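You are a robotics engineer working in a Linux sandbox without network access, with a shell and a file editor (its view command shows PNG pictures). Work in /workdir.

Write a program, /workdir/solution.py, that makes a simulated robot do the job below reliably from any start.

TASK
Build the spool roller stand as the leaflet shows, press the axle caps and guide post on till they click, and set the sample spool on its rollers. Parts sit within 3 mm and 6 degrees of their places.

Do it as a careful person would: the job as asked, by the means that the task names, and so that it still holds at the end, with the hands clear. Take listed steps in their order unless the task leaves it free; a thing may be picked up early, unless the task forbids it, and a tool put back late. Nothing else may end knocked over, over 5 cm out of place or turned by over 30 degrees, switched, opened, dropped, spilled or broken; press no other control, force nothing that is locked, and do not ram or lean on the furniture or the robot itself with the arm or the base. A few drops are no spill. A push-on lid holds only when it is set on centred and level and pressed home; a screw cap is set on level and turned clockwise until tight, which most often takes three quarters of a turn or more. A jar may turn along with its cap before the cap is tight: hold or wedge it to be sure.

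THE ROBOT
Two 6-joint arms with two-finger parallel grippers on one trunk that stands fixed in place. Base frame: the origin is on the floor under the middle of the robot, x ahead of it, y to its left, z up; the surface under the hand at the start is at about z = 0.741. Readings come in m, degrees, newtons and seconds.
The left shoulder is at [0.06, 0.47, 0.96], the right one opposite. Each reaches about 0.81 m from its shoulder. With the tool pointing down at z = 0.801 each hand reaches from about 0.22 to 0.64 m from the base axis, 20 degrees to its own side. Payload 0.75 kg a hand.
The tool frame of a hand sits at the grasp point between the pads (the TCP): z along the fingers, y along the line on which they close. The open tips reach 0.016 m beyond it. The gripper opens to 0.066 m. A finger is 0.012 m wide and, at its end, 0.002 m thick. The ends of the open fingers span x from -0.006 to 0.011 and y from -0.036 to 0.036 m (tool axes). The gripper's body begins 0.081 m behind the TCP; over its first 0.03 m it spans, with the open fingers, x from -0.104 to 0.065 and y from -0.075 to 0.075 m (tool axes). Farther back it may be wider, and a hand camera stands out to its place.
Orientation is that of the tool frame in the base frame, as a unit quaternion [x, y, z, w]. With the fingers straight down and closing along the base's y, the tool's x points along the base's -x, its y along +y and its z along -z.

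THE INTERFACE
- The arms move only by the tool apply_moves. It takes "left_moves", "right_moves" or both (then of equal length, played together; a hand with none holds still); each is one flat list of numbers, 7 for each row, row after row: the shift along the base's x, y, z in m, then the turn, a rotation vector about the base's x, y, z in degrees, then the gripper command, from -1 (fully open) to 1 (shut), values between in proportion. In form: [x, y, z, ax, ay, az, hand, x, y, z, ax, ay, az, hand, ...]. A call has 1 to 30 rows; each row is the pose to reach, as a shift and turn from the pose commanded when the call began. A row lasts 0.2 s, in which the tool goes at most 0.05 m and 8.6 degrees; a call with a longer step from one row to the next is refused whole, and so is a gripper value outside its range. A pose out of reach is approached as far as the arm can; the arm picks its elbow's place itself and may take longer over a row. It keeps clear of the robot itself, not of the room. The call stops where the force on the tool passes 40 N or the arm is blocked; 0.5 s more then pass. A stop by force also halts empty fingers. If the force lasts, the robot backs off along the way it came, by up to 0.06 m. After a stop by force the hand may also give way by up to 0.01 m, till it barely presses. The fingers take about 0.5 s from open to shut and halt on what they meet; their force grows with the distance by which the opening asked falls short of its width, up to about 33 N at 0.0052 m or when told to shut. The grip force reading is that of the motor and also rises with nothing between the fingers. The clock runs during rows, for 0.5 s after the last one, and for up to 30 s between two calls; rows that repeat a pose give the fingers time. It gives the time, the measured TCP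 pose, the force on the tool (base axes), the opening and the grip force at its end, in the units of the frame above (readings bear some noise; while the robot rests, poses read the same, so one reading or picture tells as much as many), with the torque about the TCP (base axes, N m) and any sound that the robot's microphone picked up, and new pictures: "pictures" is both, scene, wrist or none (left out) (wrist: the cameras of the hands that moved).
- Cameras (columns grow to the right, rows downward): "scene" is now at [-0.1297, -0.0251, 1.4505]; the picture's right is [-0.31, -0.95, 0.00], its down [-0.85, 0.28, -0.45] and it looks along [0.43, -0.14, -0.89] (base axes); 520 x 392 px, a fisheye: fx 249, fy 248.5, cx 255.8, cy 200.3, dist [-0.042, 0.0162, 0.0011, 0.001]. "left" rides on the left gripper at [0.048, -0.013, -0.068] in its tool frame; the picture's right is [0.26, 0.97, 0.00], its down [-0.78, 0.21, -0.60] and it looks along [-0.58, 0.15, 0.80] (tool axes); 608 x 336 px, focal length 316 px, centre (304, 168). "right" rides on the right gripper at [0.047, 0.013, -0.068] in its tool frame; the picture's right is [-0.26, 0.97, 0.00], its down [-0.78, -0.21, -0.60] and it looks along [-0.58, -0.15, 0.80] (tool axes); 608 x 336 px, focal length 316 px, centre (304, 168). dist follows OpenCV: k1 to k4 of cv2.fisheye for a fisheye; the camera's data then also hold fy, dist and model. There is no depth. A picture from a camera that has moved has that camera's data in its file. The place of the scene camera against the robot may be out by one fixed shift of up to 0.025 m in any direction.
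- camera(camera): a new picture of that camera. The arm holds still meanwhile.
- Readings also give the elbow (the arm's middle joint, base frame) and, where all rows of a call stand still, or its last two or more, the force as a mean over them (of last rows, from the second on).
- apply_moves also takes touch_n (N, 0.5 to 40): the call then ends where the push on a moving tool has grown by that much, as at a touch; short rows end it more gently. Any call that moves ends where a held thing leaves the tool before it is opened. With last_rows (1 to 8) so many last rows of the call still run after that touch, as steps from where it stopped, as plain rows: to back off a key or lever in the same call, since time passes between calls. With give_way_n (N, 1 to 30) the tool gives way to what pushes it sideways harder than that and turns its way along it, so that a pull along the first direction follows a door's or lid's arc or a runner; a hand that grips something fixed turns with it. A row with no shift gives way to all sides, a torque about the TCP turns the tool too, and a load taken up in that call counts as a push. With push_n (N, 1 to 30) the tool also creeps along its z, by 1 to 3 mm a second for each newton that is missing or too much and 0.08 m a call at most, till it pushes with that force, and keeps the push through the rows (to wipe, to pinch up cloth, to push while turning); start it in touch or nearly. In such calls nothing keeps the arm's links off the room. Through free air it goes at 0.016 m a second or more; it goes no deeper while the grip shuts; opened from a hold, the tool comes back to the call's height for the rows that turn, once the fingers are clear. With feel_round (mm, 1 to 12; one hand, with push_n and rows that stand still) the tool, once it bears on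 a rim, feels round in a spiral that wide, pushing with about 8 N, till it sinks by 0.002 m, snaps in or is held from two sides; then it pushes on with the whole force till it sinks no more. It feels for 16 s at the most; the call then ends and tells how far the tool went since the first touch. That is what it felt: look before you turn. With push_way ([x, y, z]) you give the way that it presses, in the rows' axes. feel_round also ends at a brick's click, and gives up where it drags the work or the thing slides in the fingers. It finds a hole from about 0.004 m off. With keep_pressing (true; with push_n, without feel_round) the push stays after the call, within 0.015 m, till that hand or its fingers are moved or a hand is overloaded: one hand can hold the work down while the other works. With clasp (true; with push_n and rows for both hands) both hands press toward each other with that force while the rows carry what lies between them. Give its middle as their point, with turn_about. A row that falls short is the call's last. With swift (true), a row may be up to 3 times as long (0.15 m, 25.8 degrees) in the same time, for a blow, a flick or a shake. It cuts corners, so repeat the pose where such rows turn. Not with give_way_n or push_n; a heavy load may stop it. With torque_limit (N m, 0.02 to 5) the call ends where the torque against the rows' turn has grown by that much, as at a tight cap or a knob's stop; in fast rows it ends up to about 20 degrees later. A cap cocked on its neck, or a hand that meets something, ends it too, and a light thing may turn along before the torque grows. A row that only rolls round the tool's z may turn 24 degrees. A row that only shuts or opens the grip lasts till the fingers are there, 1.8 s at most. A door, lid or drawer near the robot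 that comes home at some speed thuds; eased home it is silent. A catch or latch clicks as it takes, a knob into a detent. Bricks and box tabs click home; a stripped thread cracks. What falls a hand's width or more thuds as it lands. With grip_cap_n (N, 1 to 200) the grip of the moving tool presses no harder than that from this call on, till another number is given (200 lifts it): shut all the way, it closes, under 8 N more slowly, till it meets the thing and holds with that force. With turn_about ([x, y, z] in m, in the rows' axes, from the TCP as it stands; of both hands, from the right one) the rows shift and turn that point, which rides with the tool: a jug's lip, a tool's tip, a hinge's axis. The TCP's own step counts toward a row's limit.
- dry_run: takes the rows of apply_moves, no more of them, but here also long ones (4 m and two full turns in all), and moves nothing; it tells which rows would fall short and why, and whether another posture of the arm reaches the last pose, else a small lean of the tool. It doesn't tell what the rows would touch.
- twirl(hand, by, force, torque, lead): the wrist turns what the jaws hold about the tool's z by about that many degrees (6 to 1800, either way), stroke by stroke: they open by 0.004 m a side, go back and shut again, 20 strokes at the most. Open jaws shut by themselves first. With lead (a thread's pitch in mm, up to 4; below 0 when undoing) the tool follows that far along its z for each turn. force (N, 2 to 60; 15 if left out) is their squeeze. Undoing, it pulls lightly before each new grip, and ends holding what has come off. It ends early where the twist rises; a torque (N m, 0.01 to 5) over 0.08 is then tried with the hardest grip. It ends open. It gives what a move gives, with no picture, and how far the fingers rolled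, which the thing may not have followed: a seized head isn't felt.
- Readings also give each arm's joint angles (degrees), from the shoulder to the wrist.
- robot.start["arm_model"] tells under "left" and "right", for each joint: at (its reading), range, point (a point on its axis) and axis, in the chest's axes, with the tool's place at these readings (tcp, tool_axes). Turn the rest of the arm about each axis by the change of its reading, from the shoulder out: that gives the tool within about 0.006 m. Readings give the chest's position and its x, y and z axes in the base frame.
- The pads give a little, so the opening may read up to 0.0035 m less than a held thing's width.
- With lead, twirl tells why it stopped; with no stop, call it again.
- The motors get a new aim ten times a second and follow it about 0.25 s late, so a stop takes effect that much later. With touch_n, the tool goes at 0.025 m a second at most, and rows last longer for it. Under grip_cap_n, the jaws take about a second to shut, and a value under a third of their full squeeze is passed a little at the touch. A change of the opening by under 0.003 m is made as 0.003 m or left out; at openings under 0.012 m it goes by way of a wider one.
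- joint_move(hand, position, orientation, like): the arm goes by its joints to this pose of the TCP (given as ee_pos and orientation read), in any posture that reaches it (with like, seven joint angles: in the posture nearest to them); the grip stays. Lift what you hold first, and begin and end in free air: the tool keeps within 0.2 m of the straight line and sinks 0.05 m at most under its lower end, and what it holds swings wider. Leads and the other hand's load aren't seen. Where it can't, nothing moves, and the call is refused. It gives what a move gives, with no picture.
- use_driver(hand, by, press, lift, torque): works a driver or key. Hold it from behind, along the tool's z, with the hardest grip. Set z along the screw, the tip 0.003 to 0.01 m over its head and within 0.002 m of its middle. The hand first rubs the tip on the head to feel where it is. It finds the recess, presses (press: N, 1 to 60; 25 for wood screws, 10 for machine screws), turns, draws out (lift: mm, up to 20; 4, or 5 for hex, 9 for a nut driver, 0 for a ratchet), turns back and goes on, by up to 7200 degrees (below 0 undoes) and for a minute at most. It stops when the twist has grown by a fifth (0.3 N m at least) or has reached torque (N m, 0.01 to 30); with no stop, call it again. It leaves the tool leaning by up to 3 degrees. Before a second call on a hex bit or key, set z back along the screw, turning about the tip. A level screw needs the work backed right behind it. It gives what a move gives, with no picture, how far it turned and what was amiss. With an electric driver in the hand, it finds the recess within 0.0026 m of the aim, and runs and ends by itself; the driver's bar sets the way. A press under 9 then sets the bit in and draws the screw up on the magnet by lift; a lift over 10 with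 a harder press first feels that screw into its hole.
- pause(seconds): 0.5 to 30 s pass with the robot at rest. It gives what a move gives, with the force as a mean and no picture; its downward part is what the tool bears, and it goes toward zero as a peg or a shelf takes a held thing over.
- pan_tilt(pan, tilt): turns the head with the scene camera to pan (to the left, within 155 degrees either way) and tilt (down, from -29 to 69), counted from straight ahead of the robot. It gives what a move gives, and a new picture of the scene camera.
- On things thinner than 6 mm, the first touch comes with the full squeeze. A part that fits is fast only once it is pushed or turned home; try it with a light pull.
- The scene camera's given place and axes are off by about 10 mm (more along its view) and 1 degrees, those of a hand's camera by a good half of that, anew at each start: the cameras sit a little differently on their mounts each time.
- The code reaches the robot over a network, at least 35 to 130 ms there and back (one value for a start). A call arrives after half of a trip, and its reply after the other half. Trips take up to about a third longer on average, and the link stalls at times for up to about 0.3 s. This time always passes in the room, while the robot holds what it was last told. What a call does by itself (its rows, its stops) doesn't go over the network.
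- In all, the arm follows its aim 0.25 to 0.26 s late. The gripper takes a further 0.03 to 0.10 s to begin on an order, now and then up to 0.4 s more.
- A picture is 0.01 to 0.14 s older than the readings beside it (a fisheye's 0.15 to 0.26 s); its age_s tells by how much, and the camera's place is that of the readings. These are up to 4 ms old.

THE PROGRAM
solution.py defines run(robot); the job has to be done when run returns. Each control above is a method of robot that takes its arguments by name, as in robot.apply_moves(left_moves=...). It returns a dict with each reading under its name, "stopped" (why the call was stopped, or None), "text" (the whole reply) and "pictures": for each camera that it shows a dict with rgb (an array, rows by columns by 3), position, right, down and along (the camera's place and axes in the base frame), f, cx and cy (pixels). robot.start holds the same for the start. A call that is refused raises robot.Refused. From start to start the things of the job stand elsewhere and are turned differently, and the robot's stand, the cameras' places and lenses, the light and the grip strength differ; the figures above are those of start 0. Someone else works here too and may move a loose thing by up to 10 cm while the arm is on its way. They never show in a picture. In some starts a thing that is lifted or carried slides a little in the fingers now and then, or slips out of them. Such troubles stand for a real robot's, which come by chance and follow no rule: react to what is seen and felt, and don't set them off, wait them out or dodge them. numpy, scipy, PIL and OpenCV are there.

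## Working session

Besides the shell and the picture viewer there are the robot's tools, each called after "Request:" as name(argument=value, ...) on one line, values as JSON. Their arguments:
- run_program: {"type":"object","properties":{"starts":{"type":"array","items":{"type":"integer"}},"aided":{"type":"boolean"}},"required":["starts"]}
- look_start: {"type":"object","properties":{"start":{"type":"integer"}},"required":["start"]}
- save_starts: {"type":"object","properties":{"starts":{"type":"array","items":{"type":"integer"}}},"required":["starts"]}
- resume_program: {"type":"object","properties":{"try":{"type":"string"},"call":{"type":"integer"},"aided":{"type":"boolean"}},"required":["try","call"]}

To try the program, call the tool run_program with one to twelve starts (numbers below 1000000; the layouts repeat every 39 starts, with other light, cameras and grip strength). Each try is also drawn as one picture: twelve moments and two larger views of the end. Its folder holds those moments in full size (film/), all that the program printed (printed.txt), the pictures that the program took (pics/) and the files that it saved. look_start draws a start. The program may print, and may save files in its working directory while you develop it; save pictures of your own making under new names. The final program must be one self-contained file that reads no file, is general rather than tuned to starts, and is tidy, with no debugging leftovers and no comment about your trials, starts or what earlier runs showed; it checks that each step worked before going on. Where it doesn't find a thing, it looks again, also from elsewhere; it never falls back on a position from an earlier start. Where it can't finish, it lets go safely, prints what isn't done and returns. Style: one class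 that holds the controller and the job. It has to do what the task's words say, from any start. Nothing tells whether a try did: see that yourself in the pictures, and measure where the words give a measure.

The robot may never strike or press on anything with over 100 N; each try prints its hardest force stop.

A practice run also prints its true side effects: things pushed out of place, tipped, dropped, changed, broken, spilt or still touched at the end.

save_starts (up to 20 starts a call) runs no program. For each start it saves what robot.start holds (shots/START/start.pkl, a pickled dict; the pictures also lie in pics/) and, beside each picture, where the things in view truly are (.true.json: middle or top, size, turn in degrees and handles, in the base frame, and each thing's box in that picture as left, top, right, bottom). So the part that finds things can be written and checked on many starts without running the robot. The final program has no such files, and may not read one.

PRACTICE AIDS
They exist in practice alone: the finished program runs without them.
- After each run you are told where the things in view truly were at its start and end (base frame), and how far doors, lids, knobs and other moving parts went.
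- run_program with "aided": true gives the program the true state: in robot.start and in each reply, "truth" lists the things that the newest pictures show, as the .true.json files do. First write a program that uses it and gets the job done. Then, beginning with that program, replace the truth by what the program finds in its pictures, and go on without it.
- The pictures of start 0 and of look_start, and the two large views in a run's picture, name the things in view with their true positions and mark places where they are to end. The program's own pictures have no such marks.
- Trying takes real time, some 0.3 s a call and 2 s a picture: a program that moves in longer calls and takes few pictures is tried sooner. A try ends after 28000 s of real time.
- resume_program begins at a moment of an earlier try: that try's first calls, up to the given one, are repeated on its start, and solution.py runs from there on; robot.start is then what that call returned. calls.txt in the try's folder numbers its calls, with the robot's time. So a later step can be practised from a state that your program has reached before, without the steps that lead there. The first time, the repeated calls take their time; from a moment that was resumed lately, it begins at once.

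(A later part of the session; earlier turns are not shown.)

```bash
cd /workdir && python3 - <<'E'
exec(open('tools/ed.py').read())
sub("def vice(end, side, way, span, rise=0):","def vice(end, side, way, span):")
sub("23.5 + rise)","23.5)")
sub("grip.at_span(span, min(push / 6, 2.5))","grip.at_span(span)")
sub("""push of its own up
        to a limit in newtons, and lifts the axle's end a little so as not to lever the other end out.""","""push of its own up
        to a limit in newtons.""")
fn('vices','''
def vices(end, span, opening):
    """The grips that squeeze an axle's head or cap toward the stand."""
    return [Record(tool=vice(end, side, way, span), opening=opening, cost=0, end=end, side=side, holds=saddles(end),
                   at_span=partial(vice, end, side, way)) for side, way in product((1, -1), repeat=2)]


def saddles(end):
    """The ways to sit astride a roller, away from one end, so that its bearings cannot climb out of their pockets."""
    return [grip for lean in (30, 38, 46)
            for grip in pinches(apply(end, np.array([-10, 0, 34.4 + 5 * np.sin(lean * DEG)]) * MM) / MM, Y, 0,
                                [-lean * end[0, 0]], cost=(46 - lean) / 16, spare=12)]
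''')
fn('tamp','')
sub("""        if step.kind is not POST:
            self.tamp(step.seat[1, 3])
""","")
sub("def backing(self, number, base, pusher, extra=()):","def backing(self, number, base, pusher, holds, extra=()):")
sub("choose_touch(side, step.holds, base,","choose_touch(side, holds, base,")
sub("self.backing(number, base, side, hand_bodies(","self.backing(number, base, side, plan.grip.holds, hand_bodies(")
sub("backing = self.backing(number, base, side)","backing = self.backing(number, base, side, STEPS[number].holds)")
sub("HANDS if STEPS[number].kind is AXLE else ()","HANDS if STEPS[number].holds else ()")
sub("self.backing(number, known, arm.side)","self.backing(number, known, arm.side, step.holds)")
sub("47, 57), pocket_holds(36, y))\n      for y in ROWS),","47, 57)) for y in ROWS),")
sub("""        self.close_on(arm, self.base, backing.grip)
""","""        if backing.grip.width:
            self.close_on(arm, self.base, backing.grip)
        else:
            self.approach(arm, self.base.pose @ backing.grip.tool)
""")
sub('"""Grips the base and presses it onto the table;','"""Grips the stand or bears on it, and presses it onto the table;')
sub("""The part goes in nose first and is let go so far short of its seat. Any of the presses then drives
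    it home, while the other hand steadies the base by one of the holds.""","""The part goes in nose first, while the other hand steadies the base by one of the holds, and is let
    go so far short of its seat. One of the presses then drives it home.""")
sub("step.kind is AXLE or again)","step.kind is AXLE or step.kind is CAP and again)")
E
./build.sh; python3 tools/feas3.py 2 12; python3 tools/resume.py 070_start2 p6
```

```text
070_start2 call 930Traceback (most recent call last):
  File "/workdir/tools/feas3.py", line 22, in <module>
    b=builder(s); t0=time.time(); B=b.best_spot(range(12)); print(s,f'{time.time()-t0:.0f}s',where(b.base.pose),None if B is None else report(b,B),flush=True)
                                                                                                                                       ~~~~~~^^^^^
  File "/workdir/tools/feas3.py", line 18, in report
    k=[b.backing(n,B,'right') for n in (6,7)]
       ~~~~~~~~~^^^^^^^^^^^^^
TypeError: Builder.backing() missing 1 required positional argument: 'holds'
```

```bash
cd /workdir && sed -i "s/b.backing(n,B,'right')/b.backing(n,B,'right',STEPS[n].holds)/" tools/feas3.py; python3 tools/feas3.py 2 12; python3 tools/resume.py 070_start2 p6
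```

```text
2 8s (0.33,-0.00,-2) (0.34,-0.02,-120) l0 l0 l0 l0 l0 l0 r3/r2 r1/r1 l0/l0 l0/l0 r0/r0 r0 F[27, 30]
12 5s (0.44,-0.05,-107) None
070_start2 call 930
```

Request:
resume_program(try="070_start2", call=930, aided=true)

```text
start 2: the program ran to its end; ended at 2362 s after 884 calls; force stops 0; side effects: none; picture: runs/077_start2/film.png
truly, at the start (base frame, m): roller stand base middle [0.331, -0.004, 0.761], turned -2.0 degrees; blue bearing middle [0.404, 0.276, 0.769], turned 158.0 degrees; blue bearing middle [0.377, 0.209, 0.769], turned 158.0 degrees; blue bearing middle [0.465, 0.252, 0.769], turned 158.0 degrees; blue bearing middle [0.438, 0.185, 0.769], turned 158.0 degrees; flanged roller middle [0.516, 0.192, 0.771], turned 158.0 degrees; flanged roller middle [0.581, 0.166, 0.771], turned 158.0 degrees; steel axle middle [0.394, -0.247, 0.767], turned 9.0 degrees; steel axle middle [0.446, -0.237, 0.767], turned 9.0 degrees; small sample spool middle [0.552, -0.214, 0.823], turned 11.0 degrees; filament guide post middle [0.311, -0.147, 0.782], turned -55.0 degrees; bearing rack middle [0.488, 0.203, 0.759], turned -112.0 degrees; axle rack middle [0.5, -0.224, 0.758], turned -79.0 degrees
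truly, at the end (base frame, m): roller stand base middle [0.395, 0.071, 0.761], turned -103.0 degrees; blue bearing middle [0.462, 0.093, 0.773], turned -16.0 degrees; blue bearing middle [0.445, 0.023, 0.773], turned -19.0 degrees; blue bearing middle [0.367, 0.041, 0.773], turned -14.0 degrees; flanged roller middle [0.453, 0.058, 0.772], turned -164.0 degrees; flanged roller middle [0.376, 0.075, 0.778], turned -2.0 degrees; steel axle middle [0.453, 0.057, 0.773], turned -12.0 degrees; steel axle middle [0.374, 0.066, 0.777], turned 156.0 degrees; small sample spool middle [0.552, -0.214, 0.823], turned 11.0 degrees; filament guide post middle [0.311, -0.147, 0.782], turned -55.0 degrees; bearing rack middle [0.485, 0.205, 0.759], turned -112.0 degrees; ring gear middle [0.379, -0.499, 0.761], turned -93.0 degrees; planet gear middle [0.486, -0.399, 0.761], turned -86.0 degrees; planet gear middle [0.507, -0.475, 0.761], turned -93.0 degrees; axle rack middle [0.5, -0.224, 0.758], turned -79.0 degrees; red bearing middle [0.276, -0.604, 0.752], turned -93.0 degrees
trouble: 6 the base does not show where it should be
EXC RuntimeError('it does not go home') ['build:1667', 'persist:1657']
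881 calls 38 pics 2361.6 s; real 1610
```

```bash
cd /workdir && tools/ov.sh 077
```

```text
s6 [17 -.6 .3] 1.9;6 P;v2 0 63.2;v8 7 61.4;v12 15 60.7;v18 20 54.1;v6 4 50.8;v8 6 48.5;v13 13 47.3;v13 20 46.1;v13 29 44.5;v13 27 43;v13 27 42.2;v13 27 41;v13 31 40.1;v13 30 39.8;v13 28 39.4;v13 28 39.3;v15 27 37.7;195 trouble: 6 the base does not show where it should be;198 > refind base;s6 [6.1 -.7 .2] 1.4;210 P;v3 1 63.1;v2 0 60;v3 1 56.4;v4 2 54.1;v6 4 51.2;v11 13 50.7;v16 20 50;v16 28 47.4;v16 30 46.2;v16 27 44;v16 33 43.9;v16 33 43.9;v18 33 44;s6 [.2 -.4 .1] .2;392 Lr;s7 [18.6 -.2 0] .5;569 P;v0 4 63.6;v0 9 62.4;v0 16 60.9;v0 0 54.1;v0 0 50.3;v0 1 47.6;v0 6 45.6;v0 16 40.1;v0 1 37.2;s7 [17 -1.1 .2] 3.2;622 P;v0 0 63.1;v0 5 61.4;v0 12 60.4;v0 16 58.5;v0 29 57.1;v0 25 48.6;v0 0 44;v0 8 42.7;v0 15 37.6;s7 [14.1 -1.4 .2] 5.6;677 P;v0 0 62.6;v0 0 59.7;v0 6 58.5;v0 13 56.8;v0 0 49.6;v0 0 46.7;v0 2 44.2;v0 8 42.8;v0 0 36.9;s7 [13.6 -.9 -.5] 6.9;729 P;v0 0 62.9;v0 0 59.8;v0 6 58.7;v0 16 57.5;v0 19 55.4;v0 28 54.1;v0 27 53.6;v0 32 52.9;v0 32 52.7;v0 33 52.5;v0 33 52.5;v0 33 52.4;v0 33 52.4;v0 33 52.4;v0 33 52.4;s7 [11.4 0 -.5] 8;786 P;v0 0 62.9;v0 0 59.8;v0 2 57.6;v0 9 56.3;v0 15 54.9;v0 19 52.5;v0 0 42.3;v0 0 39.4;v0 0 36.4;s7 [9.2 1.6 -1.8] 8.5;843 P;v0 0 63.1;v0 0 60;v0 0 56.1;v0 5 54.4;v0 8 52.4;v0 0 46.2;v0 0 43.3;v0 0 40.3;v0 0 37.2;
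```

```bash
cd /workdir && tools/fd.sh 077 0 380 | cut -c1-900; python3 tools/ev.py 077 0 900 'fit.* (reac|conf|lies) base' | cut -c1-62 | head -12; cat tools/st.py
```

```text
6 seat 6:17 -.6 .31.9 ;R;v2 0 63.2:-1 0 0;R;R;v8 7 61.4:-1 0 -1;R;R;v12 15 60.7:0 -1 0;R;R;v18 20 54.1:-1 -1 0;R;R;v6 4 50.8:-15 -17 3;R;R;R;R;v8 6 48.5:-15 -10 -1;R;R;R;R;v13 13 47.3:-15 -9 -1;R;R;R;R;v13 20 46.1:-16 -8 -1;R;R;R;R;v13 29 44.5:-17 -8 -1;R;R;R;R;v13 27 43:-17 -7 -1;R;R;R;R;v13 27 42.2:-18 -7 -1;R;R;R;R;v13 27 41:-18 -7 -1;R;R;R;R;v13 31 40.1:-19 -7 -1;R;R;R;R;v13 30 39.8:-19 -6 -1;R;R;R;R;v13 28 39.4:-19 -7 -1;R;R;R;R;v13 28 39.3:-20 -6 -1;R;R;R;R;v15 27 37.7:-20 -6 -1;R;R;R;R;R;R;R;R;R;R;195 trouble: 6 the base does not show where it should be ;210 seat 6:6.1 -.7 .21.4 ;R;R;R;v3 1 63.1:-6 1 0;v2 0 60:-7 -1 0;R;R;v3 1 56.4:-7 -1 0;R;R;v4 2 54.1:-4 0 -1;R;R;v6 4 51.2:-2 0 -1;R;R;v11 13 50.7:-2 0 0;R;R;v16 20 50:-2 -1 0;R;R;R;R;v16 28 47.4:-3 -2 0;R;R;R;R;v16 30 46.2:-8 -4 1;R;R;R;R;v16 27 44:-10 -4 1;R;R;R;R;v16 33 43.9:-11 -3 1;R;R;R;R;v16 33 43.9:-12 -3 1;R;R;R;v18 33 44
3 f0 lies base .83/576 d [-.4 .2 -.2 -.2 0 .2] err[-.2 -3.5 1.
12 f3 reac base .92/392 d [-.2 2.4 -.4 -.2 -.2 0] err[-.4 -1.1
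23 f4 reac base .78/434 d [-.2 -1.3 .3 0 0 0] err[-.6 -2.4 1.5
195 f5 lies base NONE 
198 f6 conf base NONE 
207 f10 lies base .78/529 d [.2 .1 -.3 0 .2 .2] err[.2 -3.5 1.
216 f13 reac base .84/400 d [-.3 1.7 -.5 -.1 -.3 -.1] err[-.2 
232 f14 reac base .83/414 d [0 -1.9 .1 .1 .1 .1] err[-.2 -3.7 
373 f15 lies base .80/491 d [-1.1 15.8 .2 0 .1 3.5] err[-.3 -2
417 f25 reac base .74/342 d [.5 .6 -.2 -.2 -.4 .2] err[-.2 -1.
566 f27 lies base .82/476 d [1.4 3 .3 -.1 .1 .5] err[.4 -2.4 1
572 f30 reac base .64/410 d [-.9 .1 -.5 -.1 .3 0] err[-.4 -2.3
# exec after solution.py: state(RUN, step) gives a Builder without a robot
import glob, pickle
def state(run, step):
    d = sorted(glob.glob(f'/workdir/runs/{run}*'),key=len)[0]; L = pickle.load(open(d + '/log.pkl', 'rb'))
    b = Builder(Record(start=L['start'])); unsnap(b, L['states'][step][1]); return b
```

```bash
cd /workdir && python3 tools/frc.py 077 20 75 1 left right | cut -c1-90; python3 tools/frc.py 077 270 320 1 left | cut -c1-90;  python3 tools/ev.py 077 0 80 '^REF' | cut -c1-150 | awk '{$1="";print}' | sort | uniq -c
```

```text
33 l [ -0.  -1. -20.] [ 1. -1.  9.] [0. 0. 0.] [ 0. -0. -0.]
38 l [ -1.  -4. -20.] [ 0.  4. 13.] [ 0.   0.2 -0. ] [ 0.1 -0.2 -0.2]
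43 l [ -2.  -7. -20.] [ 0.  7. 14.] [-0.1 -0.2 -0.1] [ 0.1  0.1 -0.1]
48 l [ -3. -10. -20.] [9. 0. 8.] [-0.7 -1.7  0.5] [-0.2 -0.2 -0.2]
55 l [ -1.  -3. -20.] [-4.  0. 12.] [-16.2 -11.6   0.4] [-0.4  0.3 -2. ]
61 l [ -1.  -5. -20.] [ 1.  0. 10.] [-13.5  -9.2   0. ] [ 0.   0.1 -1.7]
70 l [ -2.  -8. -20.] [-1.  7. 14.] [-12.   -8.    0.2] [-0.   0.1 -1.8]
22 r [0. 0. 0.] [-2. -8.  2.] [0. 0. 0.] [ 0.  0. -0.]
25 r [0. 0. 0.] [-2. -4.  2.] [  8.2  -4.1 -11.3] [-0.5  0.1  0.2]
26 r [0. 0. 0.] [-2. -3.  2.] [ 14.6  -7.8 -21.9] [-0.8  0.3  0.2]
27 r [0. 0. 0.] [-3. -2.  2.] [ 19.7  -9.8 -27.6] [-0.8  0.3  0.3]
28 r [0. 0. 0.] [-2. -0.  2.] [ 24.8  -8.8 -33.2] [-0.1  0.1  0.7]
29 r [0. 0. 0.] [-3. -6.  2.] [ 24.3 -11.7 -36. ] [-0.8  0.2  0.4]
30 r [0. 0. 0.] [-0.  2. -4.] [ 26.1 -10.1 -35.2] [-0.6  0.3  1. ]
31 r [0. 0. 0.] [-1. -2.  1.] [ 25.9 -10.4 -35.4] [-0.5  0.2  0.8]
35 r [ 1.  2. -1.] [-3. -7.  2.] [ 25.4  -9.9 -36.3] [-0.5  0.4  0.5]
40 r [ 2.  7. -2.] [-2. -7. -3.] [ 25.4 -10.1 -36. ] [-0.9  0.6  0.7]
45 r [ 3. 12. -4.] [ -6. -17.   5.] [ 25.   -9.6 -35.6] [-1.   0.5  1. ]
50 r [ 4. 17. -5.] [-2. -7.  3.] [ 14.5  13.  -32.8] [-0.5  0.3  5.2]
56 r [ 2.  6. -2.] [-12. -17.   7.] [ 20.3  12.7 -36. ] [-2.4  0.6  3.1]
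65 r [ 2.  8. -3.] [-10. -18.   5.] [ 22.3  12.8 -37. ] [-2.8  1.1  3. ]
74 r [ 3. 13. -4.] [-11. -22.   8.] [ 23.3  13.4 -36.5] [-3.   1.1  3.1]
271 l [ -1.  -6. -20.] [ 2.  5. 14.] [0. 0. 0.] [ 0. -0. -0.]
276 l [ -2.  -9. -20.] [ 2.  5. 12.] [-1.9 -4.9  0.5] [-0.1  0.3 -0.1]
283 l [ -2.  -9. -20.] [10. -1.  7.] [-3.  -3.8  0.6] [ 0.  -0.3 -0.1]
292 l [ -2.  -9. -20.] [-2. 10. 20.] [-4.2 -4.9  0.2] [-0.1  0.4 -0.6]
301 l [ -2.  -9. -20.] [10. -2.  8.] [-4.  -4.3  0.3] [-0.  -0.1 -0.5]
310 l [ -2.  -9. -20.] [-0. 11. 19.] [-3.7 -4.4  0.2] [ 0.   0.4 -0.4]
318 l [ -2.  -9. -20.] [ 8.  1. 11.] [-3.3 -2.6  0.7] [ 0.2 -0.1 -0.3]
     20  REFUSED it found no way there; nothing moved
```

```bash
cd /workdir && wc -l src/* && cat src/10_head.py src/20_arm.py src/30_solids.py src/40_parts.py
```

```text
   73 src/10_head.py
  108 src/20_arm.py
   91 src/30_solids.py
  172 src/40_parts.py
  238 src/50_vision.py
   95 src/60_plan.py
  168 src/70_control.py
  232 src/72_look.py
  385 src/74_handle.py
  111 src/76_job.py
 1673 total
"""Builds the spool roller stand with two arms.

The hand cameras fit solid models of the parts to their pictures, so every grasp and every
insertion is aimed by what the hand sees, not by what its motors read. Lengths are in metres and
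angles in radians; the solid models are written in millimetres.
"""
from functools import cache, partial
from itertools import product, tee
from types import SimpleNamespace as Record

import cv2
import numpy as np
from numpy.linalg import inv, norm
from scipy.linalg import block_diag
from scipy.spatial.transform import Rotation

MM = 0.001
DEG = np.pi / 180
X, Y, Z = np.eye(3)
HANDS = ('left', 'right')


# ---------------------------------------------------------------- poses

def pose(shift=(0, 0, 0), turn=(0, 0, 0)):
    """The 4 x 4 matrix of a rotation vector followed by a shift."""
    T = np.eye(4)
    T[:3, :3] = cv2.Rodrigues(np.array(turn, float))[0]
    T[:3, 3] = shift
    return T


def nudge(step):
    """The pose of six numbers: a shift and a rotation vector."""
    return pose(step[:3], step[3:])


def twist(T):
    """The shift and rotation vector of a pose."""
    return np.r_[T[:3, 3], Rotation.from_matrix(T[:3, :3]).as_rotvec()]


def apply(T, points):
    return np.asarray(points) @ T[:3, :3].T + T[:3, 3]


def gap(A, B):
    """Shift and turn that lead from pose A to pose B, in the axes that both are given in."""
    return np.r_[B[:3, 3] - A[:3, 3], twist(B @ inv(A))[3:]]


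def moved(T, step):
    """Pose T shifted, and turned about its own origin, in the axes that it is given in."""
    result = pose(turn=step[3:]) @ T
    result[:3, 3] = T[:3, 3] + step[:3]
    return result


def frame(origin, z, y):
    """The pose with this z axis whose y axis lies nearest to the given one."""
    x = unit(np.cross(y, z))
    return np.vstack([np.c_[x, np.cross(unit(z), x), unit(z), origin], [0, 0, 0, 1]])


def turns(axis, count):
    """So many evenly spaced turns about an axis."""
    return np.array([pose(turn=axis * 2 * np.pi * k / count) for k in range(count)])


def unit(v):
    return v / (norm(v, axis=-1, keepdims=True) + 1e-12)


# ---------------------------------------------------------------- the arms

SHOULDER = {'left': np.array([0.06, 0.47, 0.96]), 'right': np.array([0.06, -0.47, 0.96])}
LINKS = np.array([[0, 0, 0], [0, 0, 0], [0.05955, 0, 0.3], [0, 0, 0.3], [0, 0, 0], [0, 0, 0]])
AXES = np.array([Z, Y, Y, Z, Y, Z])
TOOL_LENGTH = 0.19974
JOINT_SIGNS = {'left': np.array([-1, 1, 1, -1, 1, -1]), 'right': np.ones(6)}
JOINT_LOW = np.radians([-120, -80, 30, -130, 14, -168])
JOINT_HIGH = np.radians([120, 66, 165, 130, 122, 168])
STIFFNESS = np.array([1.25, 4.7, 3.8, 1.2, 1.85, 0.25]) / DEG


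def chain(side, q):
    """The frames of the six joints and of the tool."""
    frames, T = [], pose(SHOULDER[side])
    for link, axis, angle in zip(LINKS, AXES, q):
        T = T @ pose(link, axis * angle)
        frames.append(T)
    return np.array(frames + [T @ pose(Z * TOOL_LENGTH)])


def forward(side, q):
    return chain(side, q)[6]


def jacobian(side, q, point):
    """The shift and turn that each joint gives to a point that rides with the tool."""
    frames = chain(side, q)[:6]
    axes = np.einsum('jab,jb->ja', frames[:, :3, :3], AXES)
    return np.hstack([np.cross(axes, point - frames[:, :3, 3]), axes]).T


def sag(side, q):
    """How far the arm's own weight bends each joint."""
    frames = chain(side, q)
    limbs = [unit(frames[2, :3, 3] - frames[1, :3, 3]), frames[2, :3, 2], frames[6, :3, 2]]
    moments = [[0, 5.6, 0, 0, 0, 0], [0, 2.1, 2.1, 0, 0, 0], [0, 0.5, 0.5, 0.5, 0.5, 0]]
    return (np.cross(limbs, -Z) @ jacobian(side, q, 0)[3:] * moments).sum(0) / STIFFNESS


def wrench(force, offset=(0, 0, 0)):
    """A force that acts at an offset from the fingertips, with its moment about them."""
    return np.r_[force, np.cross(offset, force)]


def lead(side, q, push):
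    """How far the motors must lead the joints to bear the arm and to exert a wrench."""
    return jacobian(side, q, apply(forward(side, q), FINGERTIPS)).T @ push / STIFFNESS - sag(side, q)


def strength(side, point, way):
    """The most newtons with which the soft waist joint lets an arm push at a point."""
    return 7 * DEG * STIFFNESS[0] / max(abs(np.cross(point - SHOULDER[side], way)[2]), 0.28)


def friction(side, q):
    """How far each joint trails its motor when it slides."""
    return np.radians([0.28, 0.27, 0.2, 0.08, 0.08, 0.24]) + abs(sag(side, q)) * [0, 0.38, 0.38, 0, 0, 0]


def softness(side, q, way):
    """How far the fingertips yield along a direction for each newton."""
    return ((way @ jacobian(side, q, apply(forward(side, q), FINGERTIPS))[:3]) ** 2 / STIFFNESS).sum()


def inverse(side, T):
    """Joint angles, elbow up and wrist unflipped, for a tool pose or an array of them."""
    wrist = T[..., :3, 3] - TOOL_LENGTH * T[..., :3, 2] - SHOULDER[side]
    upper, lower, span = norm(LINKS[2]), norm(LINKS[3]), norm(wrist, axis=-1)
    crook = np.arctan2(LINKS[2, 0], LINKS[2, 2])
    waist = np.arctan2(wrist[..., 1], wrist[..., 0])
    shoulder = np.arccos(wrist[..., 2] / span) - crook - np.arccos(
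        np.clip((span ** 2 + upper ** 2 - lower ** 2) / (2 * span * upper), -1, 1))
    elbow = crook + np.arccos(np.clip((span ** 2 - upper ** 2 - lower ** 2) / (2 * upper * lower), -1, 1))
    pitch = shoulder + elbow
    forearm = np.stack([np.cos(waist) * np.sin(pitch), np.sin(waist) * np.sin(pitch), np.cos(pitch)], -1)
    hinge = np.stack([-np.sin(waist), np.cos(waist), 0 * waist], -1)
    R = np.stack([np.cross(hinge, forearm), hinge, forearm], -2) @ T[..., :3, :3]
    return np.stack([waist, shoulder, elbow, np.arctan2(R[..., 1, 2], R[..., 0, 2]),
                     np.arccos(np.clip(R[..., 2, 2], -1, 1)), np.arctan2(R[..., 2, 1], -R[..., 2, 0])], -1)


def strain(side, T):
    """How awkward tool poses are: stretched, leaning or near a joint's end. Infinite out of reach."""
    q = inverse(side, T)
    leeway = np.minimum(q - JOINT_LOW, JOINT_HIGH - q).min(-1)
    cramps = [(70 * DEG - q[..., 2]) / (28 * DEG), 1.5 - q[..., 4] / (20 * DEG), 1.5 - leeway / (8 * DEG)]
    cost = (np.maximum(cramps, 0) ** 2).sum(0) + 0.05 * (q[..., 3] ** 2 + q[..., 5] ** 2) + 2 * (1 + T[..., 2, 2])
    return np.where(leeway > 0, cost, np.inf)


def row_count(side, a, b):
    """How many rows of a moderate length lead from one set of joint angles to another."""
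    tools = [forward(side, q) for q in np.linspace(a, b, 7)]
    steps = np.array([gap(T, U) for T, U in zip(tools, tools[1:])]).reshape(6, 2, 3)
    return 6 * (norm(steps, axis=2) / [40 * MM, 7.5 * DEG]).max()


def read_joints(side, reply):
    """The joint readings, sharpened by the finer reading of the tool's pose."""
    q = np.radians(np.delete(reply[side + '_joint angles'], 2)) * JOINT_SIGNS[side]
    tool = pose(reply[side + '_ee_pos'], Rotation.from_quat(reply[side + '_orientation']).as_rotvec())
    weight = np.repeat([1 / (0.07 * MM), 1 / (0.05 * DEG)], 3)
    rows = np.vstack([jacobian(side, q, tool[:3, 3]) * weight[:, None], np.eye(6) / (0.035 * DEG)])
    misfit = np.r_[gap(forward(side, q), tool) * weight, np.zeros(6)]
    return q + np.linalg.lstsq(rows, misfit, rcond=None)[0]


# ---------------------------------------------------------------- solid models

def prism(axis, low, high, outline, far_outline=None):
    """A convex solid between two outlines across an axis, as its two rings of corners."""
    rings = (low, outline), (high, outline if far_outline is None else far_outline)
    return np.vstack([np.insert(np.array(ring, float), axis, at, axis=1) for at, ring in rings])


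def rectangle(a0, a1, b0, b1):
    return [(a0, b0), (a1, b0), (a1, b1), (a0, b1)]


def box(x0, x1, y0, y1, z0, z1):
    return prism(2, z0, z1, rectangle(x0, x1, y0, y1))


def polygon(radius, corners=24):
    angles = np.arange(corners) * 2 * np.pi / corners
    return radius * np.c_[np.cos(angles), np.sin(angles)]


def cylinder(radius, low, high, far_radius=None, corners=24):
    """A cylinder or cone along x."""
    return prism(0, low, high, polygon(radius, corners), polygon(far_radius or radius, corners))


def make_shape(spacing, **solids_by_colour):
    """The union of convex solids: their bounding planes, and points along the edges that lie bare."""
    solids, colours, planes, edges = [], [], [], []
    for colour, group in solids_by_colour.items():
        for corners in group:
            corners, n = corners * MM, len(corners) // 2
            ring = np.arange(n)
            after = (ring + 1) % n
            a, b, c = corners[np.vstack([np.c_[ring, after, after + n], ring[:3] * n // 3, ring[:3] * n // 3 + n]).T]
            normals = unit(np.cross(unit(b - a), unit(c - a)))
            normals *= np.sign(((a - corners.mean(0)) * normals).sum(1))[:, None]
            for i, j in zip(ring, after):
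                for start, end, face in (i, i + n, ring[i - 1]), (i, j, n), (i + n, j + n, n + 1):
                    run = corners[end] - corners[start]
                    count = max(1, int(norm(run) / (spacing * MM)))
                    edges += [np.r_[corners[start] + run * (k + 0.5) / count, unit(run), normals[i], normals[face],
                                    len(solids)] for k in range(count)]
            planes.append(np.c_[normals, -(normals * a).sum(1)])
            solids.append(corners)
            colours.append(colour)
    shape = Record(spacing=spacing * MM, solids=solids, colours=np.array(colours), corners=np.vstack(solids),
                   planes=np.vstack(planes).astype(np.float32), starts=np.cumsum([0] + [len(p) for p in planes[:-1]]))
    shape.radius, shape.low, shape.high = norm(shape.corners, axis=1).max(), shape.corners.min(0), shape.corners.max(0)
    points, runs, one, other, solid = np.split(np.array(edges), [3, 6, 9, 12], axis=1)
    bare = np.ones(len(points), bool)
    for face, beyond in (one, other), (other, one):
        outward = unit(beyond - face * (face * beyond).sum(1, keepdims=True))
        bare &= distance(shape, points + 0.1 * MM * outward - 0.002 * MM * face) > 0
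    shape.points, shape.runs, shape.faces = points[bare], runs[bare], np.array([one[bare], other[bare]])
    shape.paint = shape.colours[solid[bare, 0].astype(int)]
    return shape


def distance(shape, points):
    """About how far points lie outside a shape; negative inside."""
    heights = points.astype(np.float32) @ shape.planes[:, :3].T + shape.planes[:, 3]
    return np.maximum.reduceat(heights, shape.starts, axis=-1).min(-1)


def touches(shape, points, margin):
    """Whether any of the points comes within a margin of a shape."""
    near = points[((points > shape.low - margin) & (points < shape.high + margin)).all(1)]
    return len(near) > 0 and distance(shape, near).min() < margin


def collide(shape, T, other, U, margin):
    """Whether two shapes at their poses come within a margin of each other."""
    sides = (shape, other, inv(T) @ U), (other, shape, inv(U) @ T)
    for a, b, relative in sides:
        corners = apply(relative, b.corners)
        if (corners.min(0) > a.high + margin).any() or (corners.max(0) < a.low - margin).any():
            return False
    return any(touches(a, apply(relative, b.points), margin) for a, b, relative in sides)


def cast(shape, eye, points):
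    """The share of the way from the eye to each point at which the ray enters the shape, or infinity."""
    slopes = (points - eye).astype(np.float32) @ shape.planes[:, :3].T
    slopes[slopes == 0] = 1e-12
    shares = -(shape.planes[:, :3] @ eye + shape.planes[:, 3] + 0.02 * MM).astype(np.float32) / slopes
    enter = np.maximum.reduceat(np.where(slopes < 0, shares, 0), shape.starts, axis=1)
    leave = np.minimum.reduceat(np.where(slopes > 0, shares, np.inf), shape.starts, axis=1)
    return np.where(enter < leave, enter, np.inf).min(1)


# ---------------------------------------------------------------- the hand and the kit

FINGERTIPS = np.array([3.7, 0, 16]) * MM


def finger_solids(opening):
    tip = prism(2, -36, 16, rectangle(-19.97, 19.07, 5.14, 24.61), rectangle(-1.26, 8.73, 0, 1.56))
    root = prism(1, 5.1, 27, [(19, -36), (30, -51), (33, -60), (30, -70), (-31, -70), (-20, -36)])
    return [[(solid + Y * opening / 2) * [1, side, 1] for side in (1, -1)] for solid in (tip, root)]


@cache
def finger_shape(opening):
    """The fingers as the hand's camera sees them, at an opening in millimetres."""
    tips, roots = finger_solids(opening)
    return make_shape(1.5, black=tips, unseen=roots)


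@cache
def hand_shapes(opening):
    """The fingers and, with room to spare, the camera, rail, bracket and wrist."""
    body = [box(30, 67, -27, 27, -110, -63), box(-35, 35, -81, 81, -135, -66), box(-108, 0, -30, 30, -130, -77),
            prism(2, -240, -110, polygon(48, 8))]
    return [make_shape(3, black=sum(finger_solids(opening), [])), make_shape(8, black=body)]


def vee(thickness, length, height, mouth, bottom):
    """A V block across x; the first, second and fourth measures are halves."""
    return [prism(0, -thickness, thickness, [(0, 3), (s * length, 3), (s * length, height), (s * mouth, height),
                                             (0, bottom)]) for s in (1, -1)]


def pocket():
    """A V block between two notched and chamfered walls."""
    wall = np.array([(3.92, 3), (6.83, 3), (6.83, 25), (5.25, 25), (3.92, 21.16)])
    return (vee(3.92, 16.16, 21.66, 13.25, 8) + [box(s * 3.92, s * 6.83, -5.57, 5.57, 3, 17.67) for s in (1, -1)]
            + [prism(1, e * 5.57, e * 16.16, wall * [s, 1]) for e, s in product((1, -1), repeat=2)])


def socket():
    wall = np.array([(6.25, 3), (9.43, 3), (9.43, 17.69), (7.33, 17.69), (6.25, 16.19)])
    return [prism(axis, -9.43, 9.43, wall * [s, 1]) - Y * 67.05 for axis, s in product((0, 1), (1, -1))]


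def pairs(solids, x, ys, z=0):
    """Copies of solids on both sides of the middle, in rows."""
    return [solid + [s * x, y, z] for solid, s, y in product(solids, (1, -1), ys)]


def at(x=0, y=0, z=0, turn=(0, 0, 0)):
    """A pose in millimetres and degrees."""
    return pose(np.array([x, y, z]) * MM, np.radians(turn))


def pinches(point, closing, width, leans, beyond=0, cost=0, spare=9, ways=(1, -1)):
    """Grips from above that close on a point, lean about the closing line and reach beyond the point."""
    grips = []
    for lean, way in product(leans, ways):
        along = apply(pose(turn=closing * lean * DEG), -Z)
        tool = frame((point + along * beyond) * MM, along, way * closing) @ pose(-FINGERTIPS)
        grips.append(Record(tool=tool, width=width * MM, opening=round(width + spare), cost=cost))
    return grips


def vice(end, side, way, span):
    """The tool pose with one fingertip hooked behind a roller's V block and the other so far out on the axis."""
    outer, inner = np.array([(14 + span, side * 3.5, 23.5), (14, side * 9.5, 14.5)]) * MM
    closing = unit(outer - inner)
    along = apply(pose(turn=closing * -side * 40 * DEG), closing * closing[2] - Z)
    tips = frame((outer + inner) / 2, along, way * closing)
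    return end @ tips @ pose(5 * MM * X * np.sign(tips[1, 0] * side) - FINGERTIPS)


def vices(end, span, opening):
    """The grips that squeeze an axle's head or cap toward the stand."""
    return [Record(tool=vice(end, side, way, span), opening=opening, cost=0, end=end, side=side, holds=saddles(end),
                   at_span=partial(vice, end, side, way)) for side, way in product((1, -1), repeat=2)]


def saddles(end):
    """The ways to sit astride a roller, away from one end, so that its bearings cannot climb out of their pockets."""
    return [grip for lean in (30, 38, 46)
            for grip in pinches(apply(end, np.array([-10, 0, 34.4 + 5 * np.sin(lean * DEG)]) * MM) / MM, Y, 0,
                                [-lean * end[0, 0]], cost=(46 - lean) / 16, spare=12)]


def pocket_holds(x, y):
    """The grips on a bearing's pocket that leave the most room for the other hand."""
    return [grip for lean in (36, 42, 48, 54)
            for grip in pinches((x, y, 13), Y, 32, [lean * np.sign(x)], cost=(54 - lean) / 12, spare=8)]


def make_kind(name, colour, shape, rests, grips=(), alike=turns(X, 1), freedom=None, weight=0.2, holds=()):
    """A kind of thing: how it looks, rests on a table and is gripped, which turns leave it alike or are free."""
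    return Record(name=name, colour=colour, shape=shape, rests=rests, grips=grips, alike=alike,
                  freedom=alike if freedom is None else freedom, weight=weight, holds=holds)


ROUND = turns(X, 48)
BEARING = make_kind(
    'bearing', 'blue', make_shape(1, steel=[cylinder(10.9, -3.4, 3.4)],
                                  blue=[cylinder(9.4, s * 3.3, s * 3.5) for s in (1, -1)]),
    rests=[at(z=3.5, turn=Y * 90), at(z=11)], alike=ROUND,
    grips=[grip for beyond, cost in ((-5, 0), (-6, 0.3), (-7, 1))
           for grip in pinches((0, 0, 0), X, 7, [0], beyond, cost, ways=[1])])
ROLLER = make_kind(
    'roller', 'purple', make_shape(1.5, purple=[cylinder(11.86, -25.15, 25.15), cylinder(14.72, 25.15, 27.77),
                                                cylinder(14.72, -27.77, -25.15)]),
    rests=[at(z=15), at(z=28, turn=Y * 90)], alike=ROUND,
    grips=pinches((0, 0, 0), Y, 24, range(-50, 51, 10), 5, ways=[1]))
for two_ended in BEARING, ROLLER:
    two_ended.alike = two_ended.freedom = np.vstack([ROUND, ROUND @ at(turn=Z * 180)])
AXLE = make_kind(
    'axle', 'orange', make_shape(1.5, orange=[cylinder(9.7, 42, 56, corners=6)],
                                 steel=[cylinder(3.7, -52, 42, corners=16), cylinder(1.6, -55.5, -52, 3.7, 16)]),
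    rests=[at(z=6.5, turn=Y * -2.8)], alike=turns(X, 6), freedom=ROUND, weight=0.4,
    grips=pinches((49, 0, 0), X, 14, range(-30, 30, 10), -5.2, spare=7))
CAP = make_kind(
    'axle cap', 'black', make_shape(1, black=[cylinder(9.85, -6.16, 6.16, corners=6)]
                                    + [cylinder(9.85, s * 6.16, s * 6.95, 8.9, 6) for s in (1, -1)]),
    rests=[at(z=8.5), at(z=7, turn=Y * 90), at(z=7, turn=Y * -90)], alike=turns(X, 6), freedom=ROUND,
    grips=pinches((-1.5, 0, 0), Y, 19.5, range(-45, 46, 10), 3))
POST = make_kind(
    'guide post', 'orange', make_shape(1, orange=[box(-6, 6, -6, 6, -32.6, 23.4),
                                                  prism(1, -6.01, 6.01, polygon(9.9)) + Z * 23.4]),
    rests=[at(z=33.5), at(z=6, turn=X * 90), at(z=8.3, turn=Y * 86)], alike=turns(Z, 2),
    grips=pinches((0, 0, 8), Y, 12, range(-50, 51, 10), spare=14))
SPOOL = make_kind(
    'spool', 'green', make_shape(4, black=[cylinder(70, s * 20.2, s * 22.5, corners=48) for s in (1, -1)],
                                 green=[cylinder(57, -20.2, 20.2, corners=48)]),
    rests=[at(z=70)], alike=ROUND, weight=2.5, grips=pinches((0, 0, 0), X, 45, [0], -38, spare=20))
BASE = make_kind(
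    'base', 'yellow', make_shape(2, yellow=[box(-42.6, 42.6, -79.6, 79.6, 2.26, 4.68)] + socket() + pairs(
        pocket(), 35.95, (-20, 60)) + pairs(vee(3.06, 13.96, 16.73, 10.92, 5.6), 17.05, (-20, 60))),
    rests=[at()], weight=0.8,
    grips=[grip for point, closing, width, cost in (
        ((0, -67, 11), X, 19, 0.6), ((0, -67, 11), Y, 19, 0.3), ((36, -20, 12), X, 14, 0), ((-36, -20, 12), X, 14, 0),
        ((36, -20, 13), Y, 32, 0), ((-36, -20, 13), Y, 32, 0), ((36, 60, 12), X, 14, 0.5), ((-36, 60, 12), X, 14, 0.5),
        ((36, 60, 13), Y, 32, 0.3), ((-36, 60, 13), Y, 32, 0.3))
        for grip in pinches(point, closing, width, range(-48, 49, 12), cost=cost, spare=8)])
BEARING_RACK = make_kind(
    'bearing rack', 'purple', make_shape(2.5, grey=[box(-75.3, 75.3, -130.2, 130.2, 1, 3)] + pairs(
        pocket(), 36, (-105, -40), -4) + pairs(vee(3.06, 13.96, 16.73, 10.92, 5.6), 17.05, (30, 100), -1.1)),
    rests=[at()], holds=[(BEARING, at(x, y, 20)) for y in (-105, -40) for x in (36, -36)]
    + [(ROLLER, at(0, y, 22)) for y in (30, 100)])
AXLE_RACK = make_kind(
    'axle rack', 'green', make_shape(2.5, grey=[box(-75.5, 75.5, -125.2, 125.2, 1, 3)]
                                     + pairs(vee(3, 9, 19.1, 6, 12.8), 30, (-108, -55))),
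    rests=[at()], holds=[(AXLE, at(3, y, 18)) for y in (-108, -55)] + [(SPOOL, at(0, 53.3, 74))])
LEAFLET = make_shape(20, unseen=[prism(0, -450, 450, [(0, 0), (250, 0), (250, 280), (180, 280)])])


def make_step(kind, seat, way, depth, nose=0 * X, short=0, presses=(), holds=()):
    """A step of the leaflet: a part's seat on the base, the way out of it and how far out the part is free.

    The part goes in nose first, while the other hand steadies the base by one of the holds, and is let
    go so far short of its seat. One of the presses then drives it home.
    """
    return Record(kind=kind, seat=seat, way=way, depth=depth * MM, nose=nose * MM, short=short * MM,
                  presses=presses, holds=holds)


ROWS = 60, -20
STEPS = [
    *(make_step(BEARING, at(x, y, 24), Z, 13) for y in ROWS for x in (36, -36)),
    *(make_step(ROLLER, at(0, y, 23), Z, 18) for y in ROWS),
    *(make_step(AXLE, at(1, y, 23.8), X, 95, -52 * X, 18, vices(at(y=y), 60, 66), pocket_holds(-36, y)) for y in ROWS),
    *(make_step(CAP, at(-51.5, y, 24), -X, 11, 4 * X, 1, vices(at(y=y, turn=Z * 180), 47, 57)) for y in ROWS),
    make_step(POST, at(0, -67, 38.5), Z, 13, -33 * Z, 1, pinches((0, -67, 76), Y, 0, range(-20, 21, 10), spare=0)),
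    make_step(SPOOL, at(0, 20, 96), Z, 10)]
```

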